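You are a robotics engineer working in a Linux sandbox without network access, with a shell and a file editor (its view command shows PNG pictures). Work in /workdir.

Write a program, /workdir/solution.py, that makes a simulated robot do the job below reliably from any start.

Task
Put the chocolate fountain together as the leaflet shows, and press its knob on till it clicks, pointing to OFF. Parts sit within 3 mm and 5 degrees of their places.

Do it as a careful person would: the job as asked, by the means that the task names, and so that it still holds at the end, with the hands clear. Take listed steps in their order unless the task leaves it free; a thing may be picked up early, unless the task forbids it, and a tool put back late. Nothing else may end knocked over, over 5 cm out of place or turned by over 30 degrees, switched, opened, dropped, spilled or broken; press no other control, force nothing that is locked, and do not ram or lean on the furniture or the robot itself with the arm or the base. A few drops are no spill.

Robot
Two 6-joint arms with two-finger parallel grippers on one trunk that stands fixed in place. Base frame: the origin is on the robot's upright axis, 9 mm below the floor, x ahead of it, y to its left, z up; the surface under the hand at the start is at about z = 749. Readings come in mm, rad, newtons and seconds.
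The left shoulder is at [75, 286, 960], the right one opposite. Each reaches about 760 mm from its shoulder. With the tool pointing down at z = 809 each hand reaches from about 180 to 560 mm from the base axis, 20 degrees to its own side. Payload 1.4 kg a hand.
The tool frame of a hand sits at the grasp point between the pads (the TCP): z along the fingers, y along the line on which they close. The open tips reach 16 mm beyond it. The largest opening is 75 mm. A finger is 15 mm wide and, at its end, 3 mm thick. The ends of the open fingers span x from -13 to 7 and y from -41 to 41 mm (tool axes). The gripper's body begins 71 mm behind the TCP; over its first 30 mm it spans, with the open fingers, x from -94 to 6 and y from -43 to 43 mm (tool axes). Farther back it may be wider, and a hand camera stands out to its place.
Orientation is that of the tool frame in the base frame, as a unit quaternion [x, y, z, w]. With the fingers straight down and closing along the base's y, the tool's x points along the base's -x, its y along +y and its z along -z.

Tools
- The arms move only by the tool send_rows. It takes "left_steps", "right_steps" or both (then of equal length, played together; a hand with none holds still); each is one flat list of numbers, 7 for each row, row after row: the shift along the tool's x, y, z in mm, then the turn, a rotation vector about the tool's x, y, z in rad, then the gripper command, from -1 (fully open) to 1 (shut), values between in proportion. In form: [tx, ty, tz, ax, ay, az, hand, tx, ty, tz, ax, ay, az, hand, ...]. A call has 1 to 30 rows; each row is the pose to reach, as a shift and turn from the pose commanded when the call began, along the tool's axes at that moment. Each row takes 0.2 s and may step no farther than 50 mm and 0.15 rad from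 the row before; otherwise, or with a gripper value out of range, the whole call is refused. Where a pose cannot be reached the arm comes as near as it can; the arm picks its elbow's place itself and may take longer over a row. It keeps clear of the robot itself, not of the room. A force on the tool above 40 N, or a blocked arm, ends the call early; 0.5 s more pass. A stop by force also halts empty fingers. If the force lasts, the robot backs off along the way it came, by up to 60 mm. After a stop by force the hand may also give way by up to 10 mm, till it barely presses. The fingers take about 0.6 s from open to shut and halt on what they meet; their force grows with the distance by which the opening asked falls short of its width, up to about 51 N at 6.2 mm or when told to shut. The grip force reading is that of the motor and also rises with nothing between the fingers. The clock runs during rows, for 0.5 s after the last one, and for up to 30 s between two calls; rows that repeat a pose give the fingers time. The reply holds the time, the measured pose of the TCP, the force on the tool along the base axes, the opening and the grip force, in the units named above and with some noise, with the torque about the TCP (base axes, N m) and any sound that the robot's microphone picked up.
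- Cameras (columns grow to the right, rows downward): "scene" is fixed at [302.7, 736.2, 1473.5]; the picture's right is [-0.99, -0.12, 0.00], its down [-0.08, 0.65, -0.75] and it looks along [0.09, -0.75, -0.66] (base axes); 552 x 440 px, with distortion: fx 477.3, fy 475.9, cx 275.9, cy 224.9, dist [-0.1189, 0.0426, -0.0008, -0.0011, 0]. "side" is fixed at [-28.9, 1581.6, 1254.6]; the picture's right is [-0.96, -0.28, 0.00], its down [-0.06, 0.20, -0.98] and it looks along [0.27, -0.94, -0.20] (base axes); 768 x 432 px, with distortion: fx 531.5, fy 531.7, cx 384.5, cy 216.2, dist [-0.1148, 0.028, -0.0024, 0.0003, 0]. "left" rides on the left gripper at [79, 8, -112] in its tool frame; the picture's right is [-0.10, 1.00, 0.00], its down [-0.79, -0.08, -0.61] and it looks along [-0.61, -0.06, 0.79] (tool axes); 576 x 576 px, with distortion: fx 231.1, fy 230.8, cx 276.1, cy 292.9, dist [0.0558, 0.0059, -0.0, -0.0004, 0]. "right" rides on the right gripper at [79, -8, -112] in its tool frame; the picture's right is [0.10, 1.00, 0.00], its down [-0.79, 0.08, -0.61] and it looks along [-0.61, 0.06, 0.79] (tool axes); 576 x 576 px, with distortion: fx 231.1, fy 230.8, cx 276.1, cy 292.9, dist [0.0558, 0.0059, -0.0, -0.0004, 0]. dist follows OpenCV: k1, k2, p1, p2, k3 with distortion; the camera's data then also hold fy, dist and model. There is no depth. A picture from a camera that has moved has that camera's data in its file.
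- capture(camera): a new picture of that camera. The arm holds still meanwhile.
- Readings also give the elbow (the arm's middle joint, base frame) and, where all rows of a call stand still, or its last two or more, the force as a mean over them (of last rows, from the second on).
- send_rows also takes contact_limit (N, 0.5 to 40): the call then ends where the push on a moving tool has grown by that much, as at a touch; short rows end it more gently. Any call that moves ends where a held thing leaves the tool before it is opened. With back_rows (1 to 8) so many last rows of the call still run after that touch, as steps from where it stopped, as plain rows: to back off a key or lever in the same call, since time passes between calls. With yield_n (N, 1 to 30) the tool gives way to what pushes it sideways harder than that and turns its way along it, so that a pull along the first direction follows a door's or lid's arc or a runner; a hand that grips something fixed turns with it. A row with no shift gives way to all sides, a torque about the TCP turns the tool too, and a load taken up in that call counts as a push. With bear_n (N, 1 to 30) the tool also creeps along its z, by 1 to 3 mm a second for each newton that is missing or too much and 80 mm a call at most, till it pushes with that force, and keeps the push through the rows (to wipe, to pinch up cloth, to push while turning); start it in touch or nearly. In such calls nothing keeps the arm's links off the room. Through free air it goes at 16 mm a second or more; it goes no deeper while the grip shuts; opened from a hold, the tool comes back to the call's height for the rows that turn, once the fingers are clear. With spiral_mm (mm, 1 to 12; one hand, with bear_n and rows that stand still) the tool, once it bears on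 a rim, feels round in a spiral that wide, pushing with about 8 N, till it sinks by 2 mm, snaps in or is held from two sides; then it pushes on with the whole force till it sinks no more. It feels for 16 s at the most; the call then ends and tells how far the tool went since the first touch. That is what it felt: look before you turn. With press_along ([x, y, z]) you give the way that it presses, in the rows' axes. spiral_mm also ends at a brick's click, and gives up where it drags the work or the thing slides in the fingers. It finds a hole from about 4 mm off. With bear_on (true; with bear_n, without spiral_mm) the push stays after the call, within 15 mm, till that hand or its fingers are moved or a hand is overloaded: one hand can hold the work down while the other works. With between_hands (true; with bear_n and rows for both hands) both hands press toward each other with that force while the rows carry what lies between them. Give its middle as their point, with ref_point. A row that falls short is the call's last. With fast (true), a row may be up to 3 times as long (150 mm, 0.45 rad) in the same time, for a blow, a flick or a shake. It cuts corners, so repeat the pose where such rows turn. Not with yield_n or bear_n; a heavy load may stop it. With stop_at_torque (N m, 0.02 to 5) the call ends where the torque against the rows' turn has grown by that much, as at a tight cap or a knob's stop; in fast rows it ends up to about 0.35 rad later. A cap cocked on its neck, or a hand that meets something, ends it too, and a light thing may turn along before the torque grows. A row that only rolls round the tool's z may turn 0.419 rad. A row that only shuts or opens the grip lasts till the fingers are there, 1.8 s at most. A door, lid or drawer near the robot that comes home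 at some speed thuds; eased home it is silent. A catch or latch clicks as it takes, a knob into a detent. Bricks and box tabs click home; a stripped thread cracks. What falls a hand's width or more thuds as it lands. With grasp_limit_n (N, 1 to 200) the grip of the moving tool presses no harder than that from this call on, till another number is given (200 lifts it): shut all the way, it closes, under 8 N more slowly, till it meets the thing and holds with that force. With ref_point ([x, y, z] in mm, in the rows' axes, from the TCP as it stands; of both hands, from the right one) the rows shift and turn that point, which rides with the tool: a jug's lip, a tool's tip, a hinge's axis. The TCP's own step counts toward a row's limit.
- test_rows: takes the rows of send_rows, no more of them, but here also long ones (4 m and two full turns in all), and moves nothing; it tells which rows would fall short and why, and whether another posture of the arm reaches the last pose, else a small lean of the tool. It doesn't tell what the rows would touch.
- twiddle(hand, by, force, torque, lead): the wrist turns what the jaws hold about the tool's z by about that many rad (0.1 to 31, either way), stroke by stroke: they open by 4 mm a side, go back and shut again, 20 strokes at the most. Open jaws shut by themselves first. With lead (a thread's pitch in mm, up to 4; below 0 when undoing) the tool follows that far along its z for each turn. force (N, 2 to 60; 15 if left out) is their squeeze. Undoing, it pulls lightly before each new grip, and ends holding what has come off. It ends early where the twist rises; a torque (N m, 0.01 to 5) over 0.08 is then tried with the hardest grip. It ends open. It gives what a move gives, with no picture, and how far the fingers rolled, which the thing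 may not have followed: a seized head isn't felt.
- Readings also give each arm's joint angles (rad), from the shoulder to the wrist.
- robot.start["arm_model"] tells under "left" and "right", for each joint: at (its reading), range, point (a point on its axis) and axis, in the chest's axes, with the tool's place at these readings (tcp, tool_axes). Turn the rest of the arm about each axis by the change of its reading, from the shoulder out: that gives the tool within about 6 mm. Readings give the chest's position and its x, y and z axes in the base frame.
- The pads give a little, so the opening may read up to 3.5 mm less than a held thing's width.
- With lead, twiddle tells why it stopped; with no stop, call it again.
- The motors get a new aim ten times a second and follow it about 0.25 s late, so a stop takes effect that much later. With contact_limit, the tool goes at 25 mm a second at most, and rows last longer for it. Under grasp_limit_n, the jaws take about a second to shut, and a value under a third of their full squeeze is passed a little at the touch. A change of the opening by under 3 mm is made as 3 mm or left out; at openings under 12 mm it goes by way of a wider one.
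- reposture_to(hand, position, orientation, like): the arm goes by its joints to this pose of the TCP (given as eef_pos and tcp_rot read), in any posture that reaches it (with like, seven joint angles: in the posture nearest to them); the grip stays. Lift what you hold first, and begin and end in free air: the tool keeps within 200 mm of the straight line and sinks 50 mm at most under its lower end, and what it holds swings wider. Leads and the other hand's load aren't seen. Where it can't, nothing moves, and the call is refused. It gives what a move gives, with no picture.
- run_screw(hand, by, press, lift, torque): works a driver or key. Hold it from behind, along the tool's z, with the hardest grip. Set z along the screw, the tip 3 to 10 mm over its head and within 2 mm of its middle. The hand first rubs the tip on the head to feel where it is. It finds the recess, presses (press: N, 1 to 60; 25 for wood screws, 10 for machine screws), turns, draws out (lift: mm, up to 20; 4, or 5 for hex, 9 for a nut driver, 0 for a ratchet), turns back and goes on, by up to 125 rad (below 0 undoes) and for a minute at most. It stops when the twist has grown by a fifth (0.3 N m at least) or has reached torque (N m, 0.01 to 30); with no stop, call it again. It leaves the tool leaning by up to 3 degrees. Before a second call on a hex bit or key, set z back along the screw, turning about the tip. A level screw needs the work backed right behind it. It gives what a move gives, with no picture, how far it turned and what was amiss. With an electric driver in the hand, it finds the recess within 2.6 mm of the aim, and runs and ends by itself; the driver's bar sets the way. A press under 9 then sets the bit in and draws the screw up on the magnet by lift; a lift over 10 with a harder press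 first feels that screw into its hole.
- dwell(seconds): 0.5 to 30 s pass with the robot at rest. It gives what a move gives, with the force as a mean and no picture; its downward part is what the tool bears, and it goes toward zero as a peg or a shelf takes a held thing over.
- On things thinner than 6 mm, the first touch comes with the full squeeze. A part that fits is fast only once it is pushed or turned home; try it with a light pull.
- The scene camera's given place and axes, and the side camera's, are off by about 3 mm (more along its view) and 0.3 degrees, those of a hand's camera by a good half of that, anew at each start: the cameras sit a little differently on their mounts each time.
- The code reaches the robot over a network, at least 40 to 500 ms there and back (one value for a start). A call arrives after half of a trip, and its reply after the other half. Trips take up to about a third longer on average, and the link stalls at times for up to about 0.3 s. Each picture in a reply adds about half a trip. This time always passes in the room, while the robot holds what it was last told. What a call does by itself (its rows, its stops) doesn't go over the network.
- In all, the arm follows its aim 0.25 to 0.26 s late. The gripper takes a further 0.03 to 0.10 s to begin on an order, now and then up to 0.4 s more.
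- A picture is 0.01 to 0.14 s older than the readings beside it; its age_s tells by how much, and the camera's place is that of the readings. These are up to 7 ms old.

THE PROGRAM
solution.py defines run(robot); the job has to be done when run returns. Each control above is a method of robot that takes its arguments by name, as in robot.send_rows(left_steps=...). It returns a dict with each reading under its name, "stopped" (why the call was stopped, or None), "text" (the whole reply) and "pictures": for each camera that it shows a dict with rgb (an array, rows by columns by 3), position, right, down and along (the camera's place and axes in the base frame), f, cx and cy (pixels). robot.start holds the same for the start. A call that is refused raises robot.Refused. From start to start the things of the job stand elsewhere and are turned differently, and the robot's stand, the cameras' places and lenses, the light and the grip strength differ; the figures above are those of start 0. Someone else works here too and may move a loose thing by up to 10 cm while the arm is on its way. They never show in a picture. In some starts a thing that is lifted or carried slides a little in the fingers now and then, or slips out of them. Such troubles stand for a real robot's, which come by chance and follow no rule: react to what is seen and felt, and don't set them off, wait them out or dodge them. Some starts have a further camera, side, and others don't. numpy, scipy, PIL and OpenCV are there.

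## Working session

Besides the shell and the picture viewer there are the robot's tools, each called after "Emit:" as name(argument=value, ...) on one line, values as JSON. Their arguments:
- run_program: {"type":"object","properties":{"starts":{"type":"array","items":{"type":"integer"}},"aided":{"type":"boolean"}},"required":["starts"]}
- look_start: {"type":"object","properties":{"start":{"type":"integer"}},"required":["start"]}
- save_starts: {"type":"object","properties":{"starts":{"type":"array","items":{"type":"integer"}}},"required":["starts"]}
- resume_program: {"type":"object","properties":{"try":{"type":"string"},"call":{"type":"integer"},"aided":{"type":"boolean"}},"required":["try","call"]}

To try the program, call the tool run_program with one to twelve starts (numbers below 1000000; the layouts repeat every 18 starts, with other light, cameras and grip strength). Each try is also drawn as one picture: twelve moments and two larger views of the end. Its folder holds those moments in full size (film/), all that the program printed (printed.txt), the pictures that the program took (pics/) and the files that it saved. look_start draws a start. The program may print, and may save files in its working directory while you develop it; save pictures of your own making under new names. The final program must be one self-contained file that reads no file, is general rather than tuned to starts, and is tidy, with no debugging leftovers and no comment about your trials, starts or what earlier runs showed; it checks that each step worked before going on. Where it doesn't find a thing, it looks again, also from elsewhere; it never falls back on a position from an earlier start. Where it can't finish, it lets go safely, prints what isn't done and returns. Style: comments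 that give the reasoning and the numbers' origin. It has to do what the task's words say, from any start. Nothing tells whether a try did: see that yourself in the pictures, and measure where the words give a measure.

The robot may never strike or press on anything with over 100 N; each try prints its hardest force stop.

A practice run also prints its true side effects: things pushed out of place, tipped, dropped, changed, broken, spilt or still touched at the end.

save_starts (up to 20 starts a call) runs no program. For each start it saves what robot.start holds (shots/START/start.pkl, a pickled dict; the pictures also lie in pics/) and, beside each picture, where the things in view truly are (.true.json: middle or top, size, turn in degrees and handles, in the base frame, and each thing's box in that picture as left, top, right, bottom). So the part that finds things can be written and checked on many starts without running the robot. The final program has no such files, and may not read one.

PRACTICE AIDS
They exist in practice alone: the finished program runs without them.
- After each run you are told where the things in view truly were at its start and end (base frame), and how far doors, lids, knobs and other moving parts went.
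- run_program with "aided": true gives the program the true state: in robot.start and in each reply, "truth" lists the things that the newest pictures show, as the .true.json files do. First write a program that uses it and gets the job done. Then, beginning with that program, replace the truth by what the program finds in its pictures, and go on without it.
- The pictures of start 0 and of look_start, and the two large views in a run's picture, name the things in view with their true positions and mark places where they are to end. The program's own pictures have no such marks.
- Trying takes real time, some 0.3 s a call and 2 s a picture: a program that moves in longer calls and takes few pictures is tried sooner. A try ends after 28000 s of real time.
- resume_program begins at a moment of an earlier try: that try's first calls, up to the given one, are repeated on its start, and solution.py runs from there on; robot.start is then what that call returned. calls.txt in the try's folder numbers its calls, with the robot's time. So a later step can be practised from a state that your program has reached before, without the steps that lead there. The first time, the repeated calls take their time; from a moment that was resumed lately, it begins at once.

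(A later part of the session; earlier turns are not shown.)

Emit:
run_program(starts=[1000,1001,1002,1003,1004,1005,1006,1007,1008,1009])

```text
start 1000: the program ran to its end; ended at 1279 s after 458 calls; force stops 0; side effects: none; picture: runs/044_start1000/film.png
truly, at the start (base frame, mm): fountain base middle [374.0, -3.0, 805.0], turned -93.0 degrees; fountain basin middle [328.0, 257.0, 760.0], turned -94.0 degrees; long column tube middle [514.0, 162.0, 790.0], turned 179.0 degrees; large fountain tier middle [235.0, -315.0, 758.0], turned -30.0 degrees; medium column tube middle [334.0, -164.0, 778.0], turned -142.0 degrees; medium fountain tier middle [446.0, -315.0, 756.0], turned -57.0 degrees; short column tube middle [541.0, -41.0, 770.0], turned -55.0 degrees; small fountain tier middle [498.0, 259.0, 754.0], turned -170.0 degrees; fountain crown middle [542.0, -157.0, 758.0], turned -124.0 degrees; fountain auger middle [579.0, -287.0, 846.0], turned -77.0 degrees; fountain knob middle [204.0, -6.0, 752.0], turned -47.0 degrees; drying peg middle [579.0, -287.0, 758.0], turned -77.0 degrees; green lead middle [290.0, -489.0, 743.0]; green plug middle [429.0, -471.0, 748.0], turned -93.0 degrees; fountain leaflet middle [709.0, 23.0, 873.0], turned -93.0 degrees
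truly, at the end (base frame, mm): fountain base middle [374.0, -3.0, 805.0], turned -93.0 degrees; fountain basin middle [415.0, -5.0, 835.0], turned -127.0 degrees; long column tube middle [414.0, -6.0, 869.0], turned 163.0 degrees; large fountain tier middle [414.0, -6.0, 888.0], turned 89.0 degrees; medium column tube middle [414.0, -6.0, 943.0], turned -153.0 degrees; medium fountain tier middle [415.0, -5.0, 951.0], turned -10.0 degrees; short column tube middle [415.0, -6.0, 997.0], turned -38.0 degrees; small fountain tier middle [416.0, -6.0, 999.0], turned 155.0 degrees; fountain crown middle [416.0, -5.0, 1031.0], turned -100.0 degrees; fountain auger middle [414.0, -5.0, 933.0], turned -39.0 degrees; fountain knob middle [290.0, 2.0, 786.0], turned -93.0 degrees
truly, parts that move: date tag printer roll cover turns from 0 (shut) to 100 (open) degrees: -0 at the start, -0 to -0 on the way, -0 at the end
The fountain is put together, with its knob at OFF.

start 1001: the program ran to its end; ended at 1250 s after 413 calls; force stops 0; side effects: none; picture: runs/044_start1001/film.png
truly, at the start (base frame, mm): fountain base middle [406.0, -58.0, 805.0], turned -105.0 degrees; fountain basin middle [341.0, 164.0, 761.0], turned -100.0 degrees; long column tube middle [554.0, -194.0, 791.0], turned 76.0 degrees; large fountain tier middle [245.0, -387.0, 759.0], turned 154.0 degrees; medium column tube middle [247.0, -241.0, 779.0], turned -63.0 degrees; medium fountain tier middle [397.0, -430.0, 757.0], turned -99.0 degrees; short column tube middle [608.0, -23.0, 771.0], turned 1.0 degrees; small fountain tier middle [566.0, 147.0, 755.0], turned 17.0 degrees; fountain crown middle [536.0, -326.0, 759.0], turned 164.0 degrees; fountain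 auger middle [645.0, -296.0, 847.0], turned -96.0 degrees; fountain knob middle [254.0, 29.0, 753.0], turned -32.0 degrees; green lead middle [252.0, -519.0, 744.0]; green plug middle [393.0, -517.0, 748.0], turned -100.0 degrees; green plug middle [384.0, -569.0, 748.0], turned -100.0 degrees; drying peg middle [645.0, -296.0, 759.0], turned -96.0 degrees
truly, at the end (base frame, mm): fountain base middle [406.0, -58.0, 805.0], turned -105.0 degrees; fountain basin middle [445.0, -68.0, 836.0], turned -131.0 degrees; long column tube middle [444.0, -68.0, 870.0], turned 69.0 degrees; large fountain tier middle [445.0, -67.0, 888.0], turned -42.0 degrees; medium column tube middle [444.0, -68.0, 944.0], turned -17.0 degrees; medium fountain tier middle [445.0, -68.0, 952.0], turned -43.0 degrees; short column tube middle [445.0, -68.0, 998.0], turned 17.0 degrees; small fountain tier middle [445.0, -68.0, 1000.0], turned -13.0 degrees; fountain crown middle [445.0, -67.0, 1032.0], turned -156.0 degrees; fountain auger middle [445.0, -69.0, 934.0], turned -69.0 degrees; fountain knob middle [325.0, -37.0, 786.0], turned -105.0 degrees
truly, parts that move: date tag printer roll cover turns from 0 (shut) to 100 (open) degrees: -0 at the start, -0 to -0 on the way, -0 at the end; date tag printer friday key slides from 0 (shut) to 4 (open) mm: -0 at the start, -0 to -0 on the way, -0 at the end
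The fountain is put together, with its knob at OFF.

start 1002: the program ran to its end; ended at 1464 s after 486 calls; force stops 0; side effects: none; picture: runs/044_start1002/film.png
truly, at the start (base frame, mm): fountain base middle [411.0, -176.0, 806.0], turned -98.0 degrees; fountain basin middle [351.0, 62.0, 761.0], turned 80.0 degrees; long column tube middle [567.0, -310.0, 791.0], turned -19.0 degrees; large fountain tier middle [254.0, -499.0, 759.0], turned 101.0 degrees; medium column tube middle [583.0, -137.0, 779.0], turned -108.0 degrees; medium fountain tier middle [514.0, -465.0, 757.0], turned -87.0 degrees; short column tube middle [216.0, -360.0, 771.0], turned 61.0 degrees; small fountain tier middle [511.0, -1.0, 755.0], turned 0.0 degrees; fountain crown middle [309.0, -346.0, 759.0], turned 87.0 degrees; fountain auger middle [456.0, -334.0, 847.0], turned -88.0 degrees; fountain knob middle [252.0, -174.0, 753.0], turned 155.0 degrees; drying peg middle [456.0, -334.0, 759.0], turned -88.0 degrees; green lead middle [277.0, -643.0, 744.0]; green plug middle [417.0, -634.0, 749.0], turned -97.0 degrees; green plug middle [410.0, -685.0, 749.0], turned -97.0 degrees; orange plug middle [404.0, -741.0, 749.0], turned -97.0 degrees
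truly, at the end (base frame, mm): fountain base middle [411.0, -176.0, 806.0], turned -98.0 degrees; fountain basin middle [451.0, -182.0, 836.0], turned 36.0 degrees; long column tube middle [451.0, -182.0, 870.0], turned -57.0 degrees; large fountain tier middle [451.0, -182.0, 888.0], turned -117.0 degrees; medium column tube middle [451.0, -182.0, 944.0], turned -87.0 degrees; medium fountain tier middle [452.0, -181.0, 952.0], turned -50.0 degrees; short column tube middle [452.0, -182.0, 998.0], turned -110.0 degrees; small fountain tier middle [452.0, -182.0, 1000.0], turned 19.0 degrees; fountain crown middle [452.0, -183.0, 1032.0], turned 161.0 degrees; fountain auger middle [450.0, -182.0, 934.0], turned -81.0 degrees; fountain knob middle [327.0, -164.0, 786.0], turned -99.0 degrees
truly, parts that move: date tag printer roll cover turns from 0 (shut) to 100 (open) degrees: -0 at the start, -0 to -0 on the way, -0 at the end
The fountain is put together, with its knob at OFF.

start 1003: the program ran to its end; ended at 1348 s after 459 calls; force stops 0; side effects: none; picture: runs/044_start1003/film.png
truly, at the start (base frame, mm): fountain base middle [527.0, -215.0, 801.0], turned 79.0 degrees; fountain basin middle [400.0, 88.0, 756.0], turned -171.0 degrees; long column tube middle [542.0, -64.0, 786.0], turned 2.0 degrees; large fountain tier middle [315.0, -433.0, 754.0], turned 80.0 degrees; medium column tube middle [359.0, -192.0, 774.0], turned 17.0 degrees; medium fountain tier middle [445.0, -551.0, 752.0], turned 161.0 degrees; short column tube middle [286.0, -233.0, 766.0], turned 168.0 degrees; small fountain tier middle [631.0, 21.0, 750.0], turned -22.0 degrees; fountain crown middle [459.0, -354.0, 754.0], turned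 -59.0 degrees; fountain auger middle [625.0, -413.0, 842.0], turned -68.0 degrees; fountain knob middle [621.0, -78.0, 748.0], turned -156.0 degrees; drying peg middle [625.0, -413.0, 754.0], turned -68.0 degrees
truly, at the end (base frame, mm): fountain base middle [510.0, -211.0, 801.0], turned 60.0 degrees; fountain basin middle [476.0, -190.0, 832.0], turned 160.0 degrees; long column tube middle [476.0, -190.0, 866.0], turned 41.0 degrees; large fountain tier middle [476.0, -190.0, 884.0], turned 70.0 degrees; medium column tube middle [476.0, -190.0, 940.0], turned 33.0 degrees; medium fountain tier middle [477.0, -189.0, 948.0], turned -154.0 degrees; short column tube middle [476.0, -190.0, 993.0], turned 125.0 degrees; small fountain tier middle [477.0, -190.0, 995.0], turned -23.0 degrees; fountain crown middle [477.0, -189.0, 1027.0], turned -70.0 degrees; fountain auger middle [475.0, -191.0, 929.0], turned -50.0 degrees; fountain knob middle [583.0, -252.0, 782.0], turned 60.0 degrees
truly, parts that move: date tag printer roll cover turns from 0 (shut) to 100 (open) degrees: 6.4 at the start, 6.4 to 6.4 on the way, 6.4 at the end
The fountain is put together, with its knob at OFF.

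start 1004: the program ran to its end; ended at 1032 s after 392 calls; force stops 0; side effects: none; picture: runs/044_start1004/film.png
truly, at the start (base frame, mm): fountain base middle [406.0, 36.0, 803.0], turned -86.0 degrees; fountain basin middle [331.0, 265.0, 758.0], turned -98.0 degrees; long column tube middle [506.0, 223.0, 788.0], turned -113.0 degrees; large fountain tier middle [386.0, -275.0, 756.0], turned -76.0 degrees; medium column tube middle [386.0, -128.0, 776.0], turned -100.0 degrees; medium fountain tier middle [530.0, -207.0, 754.0], turned -79.0 degrees; short column tube middle [567.0, 131.0, 768.0], turned -132.0 degrees; small fountain tier middle [510.0, 342.0, 752.0], turned -151.0 degrees; fountain crown middle [614.0, 40.0, 756.0], turned -93.0 degrees; fountain auger middle [629.0, -150.0, 844.0], turned -92.0 degrees; fountain knob middle [508.0, -85.0, 750.0], turned 107.0 degrees; green lead middle [448.0, -470.0, 741.0]; orange lead middle [465.0, -577.0, 741.0]; green plug middle [580.0, -423.0, 746.0], turned -81.0 degrees; green plug middle [588.0, -474.0, 746.0], turned -81.0 degrees; orange plug middle [597.0, -529.0, 746.0], turned -81.0 degrees
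truly, at the end (base frame, mm): fountain base middle [406.0, 36.0, 803.0], turned -86.0 degrees; fountain basin middle [447.0, 40.0, 833.0], turned -131.0 degrees; long column tube middle [447.0, 39.0, 867.0], turned -140.0 degrees; large fountain tier middle [447.0, 39.0, 885.0], turned 18.0 degrees; medium column tube middle [447.0, 39.0, 941.0], turned -103.0 degrees; medium fountain tier middle [447.0, 39.0, 949.0], turned -46.0 degrees; short column tube middle [447.0, 38.0, 995.0], turned -97.0 degrees; small fountain tier middle [447.0, 38.0, 997.0], turned 166.0 degrees; fountain crown middle [447.0, 39.0, 1029.0], turned -126.0 degrees; fountain auger middle [446.0, 39.0, 931.0], turned -68.0 degrees; fountain knob middle [322.0, 31.0, 783.0], turned -88.0 degrees
truly, parts that move: date tag printer roll cover turns from 0 (shut) to 100 (open) degrees: 8.1 at the start, 8.1 to 8.1 on the way, 8.1 at the end
The fountain is put together, with its knob at OFF.

start 1005: the program ran to its end; ended at 1259 s after 439 calls; force stops 0; side effects: none; picture: runs/044_start1005/film.png
truly, at the start (base frame, mm): fountain base middle [393.0, -201.0, 798.0], turned -82.0 degrees; fountain basin middle [396.0, 72.0, 753.0], turned -54.0 degrees; long column tube middle [610.0, -19.0, 783.0], turned -27.0 degrees; large fountain tier middle [273.0, -470.0, 751.0], turned -129.0 degrees; medium column tube middle [473.0, -372.0, 771.0], turned 102.0 degrees; medium fountain tier middle [506.0, -490.0, 749.0], turned 80.0 degrees; short column tube middle [595.0, -176.0, 763.0], turned -47.0 degrees; small fountain tier middle [609.0, 97.0, 747.0], turned -166.0 degrees; fountain crown middle [571.0, -252.0, 751.0], turned 77.0 degrees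; fountain auger middle [652.0, -391.0, 839.0], turned -110.0 degrees; fountain knob middle [231.0, -139.0, 745.0], turned -96.0 degrees; green lead middle [310.0, -656.0, 736.0]; green plug middle [449.0, -643.0, 741.0], turned -95.0 degrees; drying peg middle [652.0, -391.0, 751.0], turned -110.0 degrees; green plug middle [444.0, -695.0, 741.0], turned -95.0 degrees
truly, at the end (base frame, mm): fountain base middle [393.0, -201.0, 798.0], turned -82.0 degrees; fountain basin middle [433.0, -195.0, 828.0], turned -92.0 degrees; long column tube middle [432.0, -195.0, 862.0], turned -47.0 degrees; large fountain tier middle [433.0, -194.0, 880.0], turned 120.0 degrees; medium column tube middle [433.0, -195.0, 936.0], turned 126.0 degrees; medium fountain tier middle [434.0, -195.0, 944.0], turned 119.0 degrees; short column tube middle [433.0, -194.0, 990.0], turned -117.0 degrees; small fountain tier middle [434.0, -194.0, 992.0], turned 170.0 degrees; fountain crown middle [434.0, -194.0, 1024.0], turned 17.0 degrees; fountain auger middle [432.0, -196.0, 926.0], turned -95.0 degrees; fountain knob middle [309.0, -212.0, 778.0], turned -82.0 degrees
truly, parts that move: date tag printer roll cover turns from 0 (shut) to 100 (open) degrees: -0 at the start, -0 to -0 on the way, -0 at the end
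The fountain is put together, with its knob at OFF.

start 1006: the program ran to its end; ended at 1238 s after 457 calls; force stops 0; side effects: none; picture: runs/044_start1006/film.png
truly, at the start (base frame, mm): fountain base middle [486.0, -25.0, 795.0], turned 89.0 degrees; fountain basin middle [336.0, 170.0, 750.0], turned -84.0 degrees; long column tube middle [508.0, 148.0, 780.0], turned -46.0 degrees; large fountain tier middle [316.0, -338.0, 748.0], turned -96.0 degrees; medium column tube middle [307.0, -217.0, 768.0], turned 30.0 degrees; medium fountain tier middle [507.0, -393.0, 746.0], turned -176.0 degrees; short column tube middle [554.0, -221.0, 760.0], turned 48.0 degrees; small fountain tier middle [558.0, 267.0, 744.0], turned 97.0 degrees; fountain crown middle [710.0, -286.0, 748.0], turned 103.0 degrees; fountain auger middle [613.0, -342.0, 836.0], turned -96.0 degrees; fountain knob middle [266.0, -16.0, 742.0], turned -40.0 degrees; drying peg middle [613.0, -342.0, 748.0], turned -96.0 degrees; green lead middle [413.0, -551.0, 733.0]; green plug middle [547.0, -512.0, 738.0], turned -84.0 degrees
truly, at the end (base frame, mm): fountain base middle [470.0, -23.0, 795.0], turned 69.0 degrees; fountain basin middle [433.0, -8.0, 825.0], turned -89.0 degrees; long column tube middle [433.0, -9.0, 859.0], turned -67.0 degrees; large fountain tier middle [434.0, -9.0, 877.0], turned -132.0 degrees; medium column tube middle [434.0, -9.0, 933.0], turned 48.0 degrees; medium fountain tier middle [434.0, -9.0, 941.0], turned -121.0 degrees; short column tube middle [434.0, -9.0, 987.0], turned 87.0 degrees; small fountain tier middle [435.0, -9.0, 989.0], turned 62.0 degrees; fountain crown middle [434.0, -8.0, 1021.0], turned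 142.0 degrees; fountain auger middle [432.0, -9.0, 923.0], turned -55.0 degrees; fountain knob middle [548.0, -53.0, 775.0], turned 68.0 degrees
truly, parts that move: date tag printer roll cover turns from 0 (shut) to 100 (open) degrees: -0 at the start, -0 to -0 on the way, -0 at the end
The fountain is put together, with its knob at OFF.

start 1007: the program ran to its end; ended at 1072 s after 382 calls; force stops 0; side effects: none; picture: runs/044_start1007/film.png
truly, at the start (base frame, mm): fountain base middle [467.0, 114.0, 798.0], turned -79.0 degrees; fountain basin middle [353.0, 318.0, 754.0], turned -83.0 degrees; long column tube middle [641.0, 202.0, 784.0], turned 121.0 degrees; large fountain tier middle [402.0, -210.0, 751.0], turned -169.0 degrees; medium column tube middle [315.0, 66.0, 772.0], turned -180.0 degrees; medium fountain tier middle [587.0, -146.0, 750.0], turned -176.0 degrees; short column tube middle [492.0, -47.0, 764.0], turned -177.0 degrees; small fountain tier middle [549.0, 299.0, 748.0], turned 37.0 degrees; fountain crown middle [648.0, -8.0, 752.0], turned 108.0 degrees; fountain auger middle [741.0, -19.0, 840.0], turned -84.0 degrees; fountain knob middle [375.0, -55.0, 746.0], turned 136.0 degrees; green lead middle [505.0, -378.0, 736.0]; orange lead middle [525.0, -484.0, 736.0]; green plug middle [645.0, -377.0, 741.0], turned -79.0 degrees; green plug middle [636.0, -326.0, 741.0], turned -79.0 degrees; orange plug middle [656.0, -432.0, 741.0], turned -79.0 degrees
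truly, at the end (base frame, mm): fountain base middle [467.0, 114.0, 798.0], turned -79.0 degrees; fountain basin middle [505.0, 121.0, 829.0], turned -129.0 degrees; long column tube middle [507.0, 121.0, 863.0], turned 169.0 degrees; large fountain tier middle [508.0, 121.0, 881.0], turned -159.0 degrees; medium column tube middle [507.0, 121.0, 937.0], turned -139.0 degrees; medium fountain tier middle [507.0, 121.0, 945.0], turned -150.0 degrees; short column tube middle [508.0, 121.0, 991.0], turned 172.0 degrees; small fountain tier middle [508.0, 121.0, 993.0], turned 17.0 degrees; fountain crown middle [508.0, 121.0, 1025.0], turned 117.0 degrees; fountain auger middle [506.0, 121.0, 927.0], turned -66.0 degrees; fountain knob middle [384.0, 98.0, 779.0], turned -79.0 degrees
truly, parts that move: date tag printer roll cover turns from 0 (shut) to 100 (open) degrees: -0 at the start, -0 to -0 on the way, -0 at the end
The fountain is put together, with its knob at OFF.

start 1008: the program ran to its end; ended at 1295 s after 442 calls; force stops 0; side effects: none; picture: runs/044_start1008/film.png
truly, at the start (base frame, mm): fountain base middle [359.0, -74.0, 809.0], turned -95.0 degrees; fountain basin middle [361.0, 191.0, 764.0], turned -26.0 degrees; long column tube middle [202.0, -81.0, 794.0], turned -100.0 degrees; large fountain tier middle [242.0, -351.0, 762.0], turned -88.0 degrees; medium column tube middle [278.0, -194.0, 782.0], turned -151.0 degrees; medium fountain tier middle [470.0, -423.0, 760.0], turned 55.0 degrees; short column tube middle [540.0, -43.0, 774.0], turned -142.0 degrees; small fountain tier middle [541.0, 68.0, 758.0], turned -15.0 degrees; fountain crown middle [540.0, -148.0, 762.0], turned 36.0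 degrees; fountain auger middle [414.0, -263.0, 850.0], turned -59.0 degrees; fountain knob middle [253.0, 42.0, 756.0], turned -71.0 degrees; drying peg middle [414.0, -263.0, 762.0], turned -59.0 degrees; green plug middle [399.0, -544.0, 752.0], turned -95.0 degrees; green lead middle [259.0, -557.0, 747.0]; green plug middle [394.0, -596.0, 752.0], turned -95.0 degrees
truly, at the end (base frame, mm): fountain base middle [359.0, -74.0, 809.0], turned -95.0 degrees; fountain basin middle [399.0, -77.0, 839.0], turned -54.0 degrees; long column tube middle [399.0, -78.0, 873.0], turned -5.0 degrees; large fountain tier middle [400.0, -78.0, 891.0], turned 108.0 degrees; medium column tube middle [400.0, -78.0, 947.0], turned 174.0 degrees; medium fountain tier middle [400.0, -77.0, 955.0], turned 102.0 degrees; short column tube middle [400.0, -77.0, 1001.0], turned -93.0 degrees; small fountain tier middle [401.0, -77.0, 1003.0], turned -42.0 degrees; fountain crown middle [401.0, -77.0, 1035.0], turned -11.0 degrees; fountain auger middle [398.0, -78.0, 937.0], turned -15.0 degrees; fountain knob middle [275.0, -67.0, 789.0], turned -96.0 degrees
truly, parts that move: date tag printer roll cover turns from 0 (shut) to 100 (open) degrees: -0 at the start, -0 to -0 on the way, -0 at the end
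The fountain is put together, with its knob at OFF.

start 1009: the program ran to its end; ended at 1072 s after 395 calls; force stops 0; side effects: none; picture: runs/044_start1009/film.png
truly, at the start (base frame, mm): fountain base middle [479.0, -224.0, 797.0], turned -99.0 degrees; fountain basin middle [369.0, 45.0, 753.0], turned 106.0 degrees; long column tube middle [524.0, -45.0, 783.0], turned -158.0 degrees; large fountain tier middle [274.0, -520.0, 750.0], turned -173.0 degrees; medium column tube middle [570.0, -545.0, 771.0], turned 174.0 degrees; medium fountain tier middle [445.0, -470.0, 749.0], turned -99.0 degrees; short column tube middle [361.0, -355.0, 763.0], turned -6.0 degrees; small fountain tier middle [578.0, 56.0, 747.0], turned 80.0 degrees; fountain crown middle [446.0, -358.0, 751.0], turned -91.0 degrees; fountain auger middle [573.0, -391.0, 839.0], turned -71.0 degrees; fountain knob middle [300.0, -178.0, 745.0], turned 4.0 degrees; drying peg middle [573.0, -391.0, 751.0], turned -71.0 degrees; green lead middle [292.0, -668.0, 735.0]
truly, at the end (base frame, mm): fountain base middle [479.0, -224.0, 797.0], turned -99.0 degrees; fountain basin middle [519.0, -230.0, 828.0], turned 66.0 degrees; long column tube middle [519.0, -231.0, 862.0], turned -168.0 degrees; large fountain tier middle [519.0, -230.0, 880.0], turned 56.0 degrees; medium column tube middle [519.0, -230.0, 936.0], turned -150.0 degrees; medium fountain tier middle [519.0, -230.0, 944.0], turned -69.0 degrees; short column tube middle [519.0, -230.0, 990.0], turned 33.0 degrees; small fountain tier middle [520.0, -231.0, 992.0], turned 51.0 degrees; fountain crown middle [519.0, -230.0, 1024.0], turned -119.0 degrees; fountain auger middle [518.0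, -231.0, 926.0], turned -52.0 degrees; fountain knob middle [396.0, -211.0, 778.0], turned -100.0 degrees
The fountain is put together, with its knob at OFF.
```

```bash
cd /workdir && ls runs | tail -14 && ls runs/044_start1002 && for d in runs/044_*; do echo "== $d"; cat $d/printed.txt | tail -3; wc -l $d/calls.txt; done; head -20 runs/044_start1002/calls.txt; md5sum solution.py; ls tmp/src_v9
```

```text
043_start315
043_start317
043_start319
043_start322
044_start1000
044_start1001
044_start1002
044_start1003
044_start1004
044_start1005
044_start1006
044_start1007
044_start1008
044_start1009
calls.txt
film
film.png
pics
printed.txt
solution.py
== runs/044_start1000
The fountain is put together, with its knob at OFF.
458 runs/044_start1000/calls.txt
== runs/044_start1001
The fountain is put together, with its knob at OFF.
413 runs/044_start1001/calls.txt
== runs/044_start1002
The fountain is put together, with its knob at OFF.
486 runs/044_start1002/calls.txt
== runs/044_start1003
The fountain is put together, with its knob at OFF.
459 runs/044_start1003/calls.txt
== runs/044_start1004
The fountain is put together, with its knob at OFF.
392 runs/044_start1004/calls.txt
== runs/044_start1005
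The fountain is put together, with its knob at OFF.
439 runs/044_start1005/calls.txt
== runs/044_start1006
The fountain is put together, with its knob at OFF.
457 runs/044_start1006/calls.txt
== runs/044_start1007
The fountain is put together, with its knob at OFF.
382 runs/044_start1007/calls.txt
== runs/044_start1008
The fountain is put together, with its knob at OFF.
442 runs/044_start1008/calls.txt
== runs/044_start1009
The fountain is put together, with its knob at OFF.
395 runs/044_start1009/calls.txt
1 5.5 s send_rows
2 8.7 s send_rows
3 9.0 s capture
4 14.1 s send_rows
5 18.0 s send_rows
6 18.3 s capture
7 22.5 s send_rows
8 24.1 s send_rows
9 24.4 s capture
10 27.8 s send_rows
11 28.1 s capture
12 31.6 s send_rows
13 31.9 s capture
14 34.6 s send_rows
15 34.9 s capture
16 38.4 s send_rows
17 38.8 s capture
18 41.6 s send_rows
19 41.9 s capture
20 45.8 s send_rows
52a1b985f88a1eac8e068df9b74f841b  solution.py
a_geometry.py
b_parts.py
c_arm.py
d_world.py
e_vision.py
f_plan.py
g_job.py
h_carry.py
i_run.py
```

```bash
cd /workdir; for d in runs/044_*; do echo "== $d: $(ls $d/pics | grep -E 'scene.*png' | tr '\n' ' ')"; done; grep -v -E 'send_rows$|capture$' runs/044_start1002/calls.txt | head -20; grep -n "scene" solution.py | head -30
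```

```text
== runs/044_start1000: 000_scene.png 
== runs/044_start1001: 000_scene.png 
== runs/044_start1002: 000_scene.png 348_scene.png 
== runs/044_start1003: 000_scene.png 061_scene.png 
== runs/044_start1004: 000_scene.png 
== runs/044_start1005: 000_scene.png 
== runs/044_start1006: 000_scene.png 059_scene.png 
== runs/044_start1007: 000_scene.png 
== runs/044_start1008: 000_scene.png 418_scene.png 
== runs/044_start1009: 000_scene.png 
296 918.9 s reposture_to
1544:        view = View(world, "scene", self.robot.start["pictures"]["scene"])
1602:            self.hunt(name, was, 220, [self.look("scene", 0.2)] + self.look_at(was, distance=320), True)
```

View /workdir/runs/044_start1002/film.png

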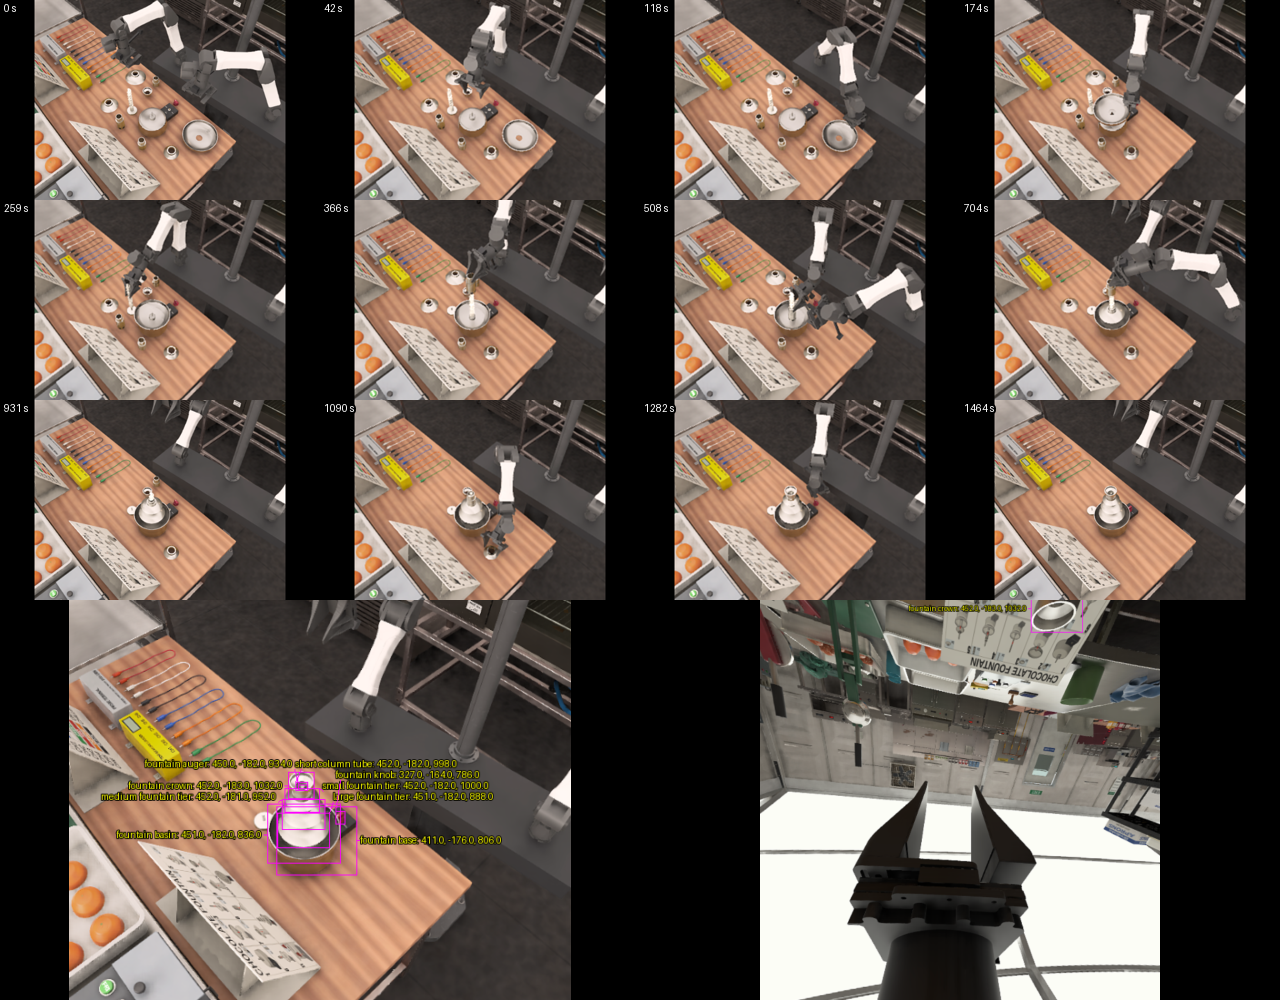

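```bash
cd /workdir && sed -n 1585,1625p solution.py; grep -n "find_again" solution.py; ls runs/044_start1002/pics | grep png | awk -F_ '$1>=290 && $1<=375' | tr '\n' ' '; echo; ls runs/044_start1008/pics | grep png | awk -F_ '$1>=385' | tr '\n' ' '; sed -n 330,352p runs/044_start1002/calls.txt | tr '\n' ';'; echo; sed -n 395,442p runs/044_start1008/calls.txt | tr '\n' ';'
```

```text
            visited.append(middle(name, T) if unchecked else centre + 0.5 * np.r_[extent, 0] * level(2.4 * k))
            fresh += self.look_at(visited[-1], distance=260, across=(-1) ** k)  # from left and right by turns
        raise Trouble(f"the {name} is nowhere to be seen")

    def find_again(self, name):
        """Looks for a part where it was, then round about. Meanwhile the arms keep above its height."""
        world = self.world
        was, parent = middle(name, world.where(name)), world.parent[name]
        world.unseen = SHAPES["auger" if name == "peg" else name].height + 10
        try:
            if name not in self.astray:
                doubt = 2 * SHOVED if len(world.stack(name)) > 2 else SHOVED  # a tall stack is hard to mistake
                for view in self.look_at(was, distance=320, focus=name, doubt=doubt):
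                    if view.share(name, *world.stack(name)) > 0.55:
                        self.doubtful.discard(name)
                        return
            del world.parent[name]
            self.hunt(name, was, 220, [self.look("scene", 0.2)] + self.look_at(was, distance=320), True)
        finally:
            world.parent.setdefault(name, parent)
            world.unseen = 0.0

    def tidy(self):
        """Parks the free hands and finds what has gone missing."""
        for name in [name for name in SHAPES if name in self.doubtful | self.astray] + [None]:
            for side in SIDES:
                self.park(side)
            if name and not (name == "peg" and self.world.parent["auger"] != "peg"):
                self.find_again(name)


# ---------------------------------------------------------------- taking and fitting a part

def seat_rates(world, name):
    return rate(world, name, seat(world, name), headroom(world, name) + 10, name == "knob")


class Missing(Trouble):
    """A part is not where it was believed to be."""

    def __init__(self, job, name):
1589:    def find_again(self, name):
1613:                self.find_again(name)
291_left.png 292_right.png 298_right.png 300_right.png 304_right.png 309_right.png 310_left.png 314_right.png 315_left.png 324_right.png 325_left.png 329_right.png 330_left.png 336_left.png 338_left.png 348_scene.png 350_right.png 352_right.png 357_right.png 359_right.png 364_right.png 372_right.png 373_left.png 
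387_right.png 389_right.png 395_right.png 398_right.png 405_right.png 411_right.png 417_right.png 418_scene.png 420_right.png 422_right.png 427_right.png 429_right.png 433_right.png 436_right.png 440_right.png 443_right.png 468_right.png 486_right.png 490_left.png 493_right.png 330 1027.7 s send_rows;331 1033.1 s send_rows;332 1033.4 s capture;333 1034.4 s capture;334 1040.1 s send_rows;335 1042.6 s send_rows;336 1042.9 s capture;337 1043.9 s capture;338 1045.4 s send_rows;339 1046.8 s send_rows;340 1049.7 s send_rows;341 1050.1 s capture;342 1050.8 s capture;343 1054.8 s send_rows;344 1057.1 s send_rows;345 1061.2 s send_rows;346 1065.3 s send_rows;347 1068.3 s send_rows;348 1075.0 s send_rows;349 1075.3 s capture;350 1078.1 s send_rows;351 1078.4 s capture;352 1085.2 s send_rows;
395 1142.2 s send_rows;396 1146.5 s send_rows;397 1148.8 s send_rows;398 1151.2 s send_rows;399 1157.9 s send_rows;400 1164.7 s send_rows;401 1167.4 s send_rows;402 1174.2 s send_rows;403 1180.9 s send_rows;404 1183.6 s send_rows;405 1190.4 s send_rows;406 1197.1 s send_rows;407 1199.9 s send_rows;408 1206.7 s send_rows;409 1213.5 s send_rows;410 1216.2 s send_rows;411 1217.7 s send_rows;412 1219.3 s send_rows;413 1220.8 s send_rows;414 1222.4 s send_rows;415 1224.7 s send_rows;416 1229.4 s send_rows;417 1229.7 s capture;418 1232.6 s send_rows;419 1235.0 s send_rows;420 1241.7 s send_rows;421 1248.4 s send_rows;422 1251.2 s send_rows;423 1252.7 s send_rows;424 1254.3 s send_rows;425 1255.8 s send_rows;426 1257.3 s send_rows;427 1258.9 s send_rows;428 1260.4 s send_rows;429 1262.0 s send_rows;430 1264.3 s send_rows;431 1265.2 s send_rows;432 1266.6 s send_rows;433 1269.3 s send_rows;434 1269.5 s capture;435 1275.8 s send_rows;436 1279.5 s send_rows;437 1283.1 s send_rows;438 1283.3 s capture;439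 1287.5 s send_rows;440 1291.1 s send_rows;441 1291.3 s capture;442 1295.3 s send_rows;
```

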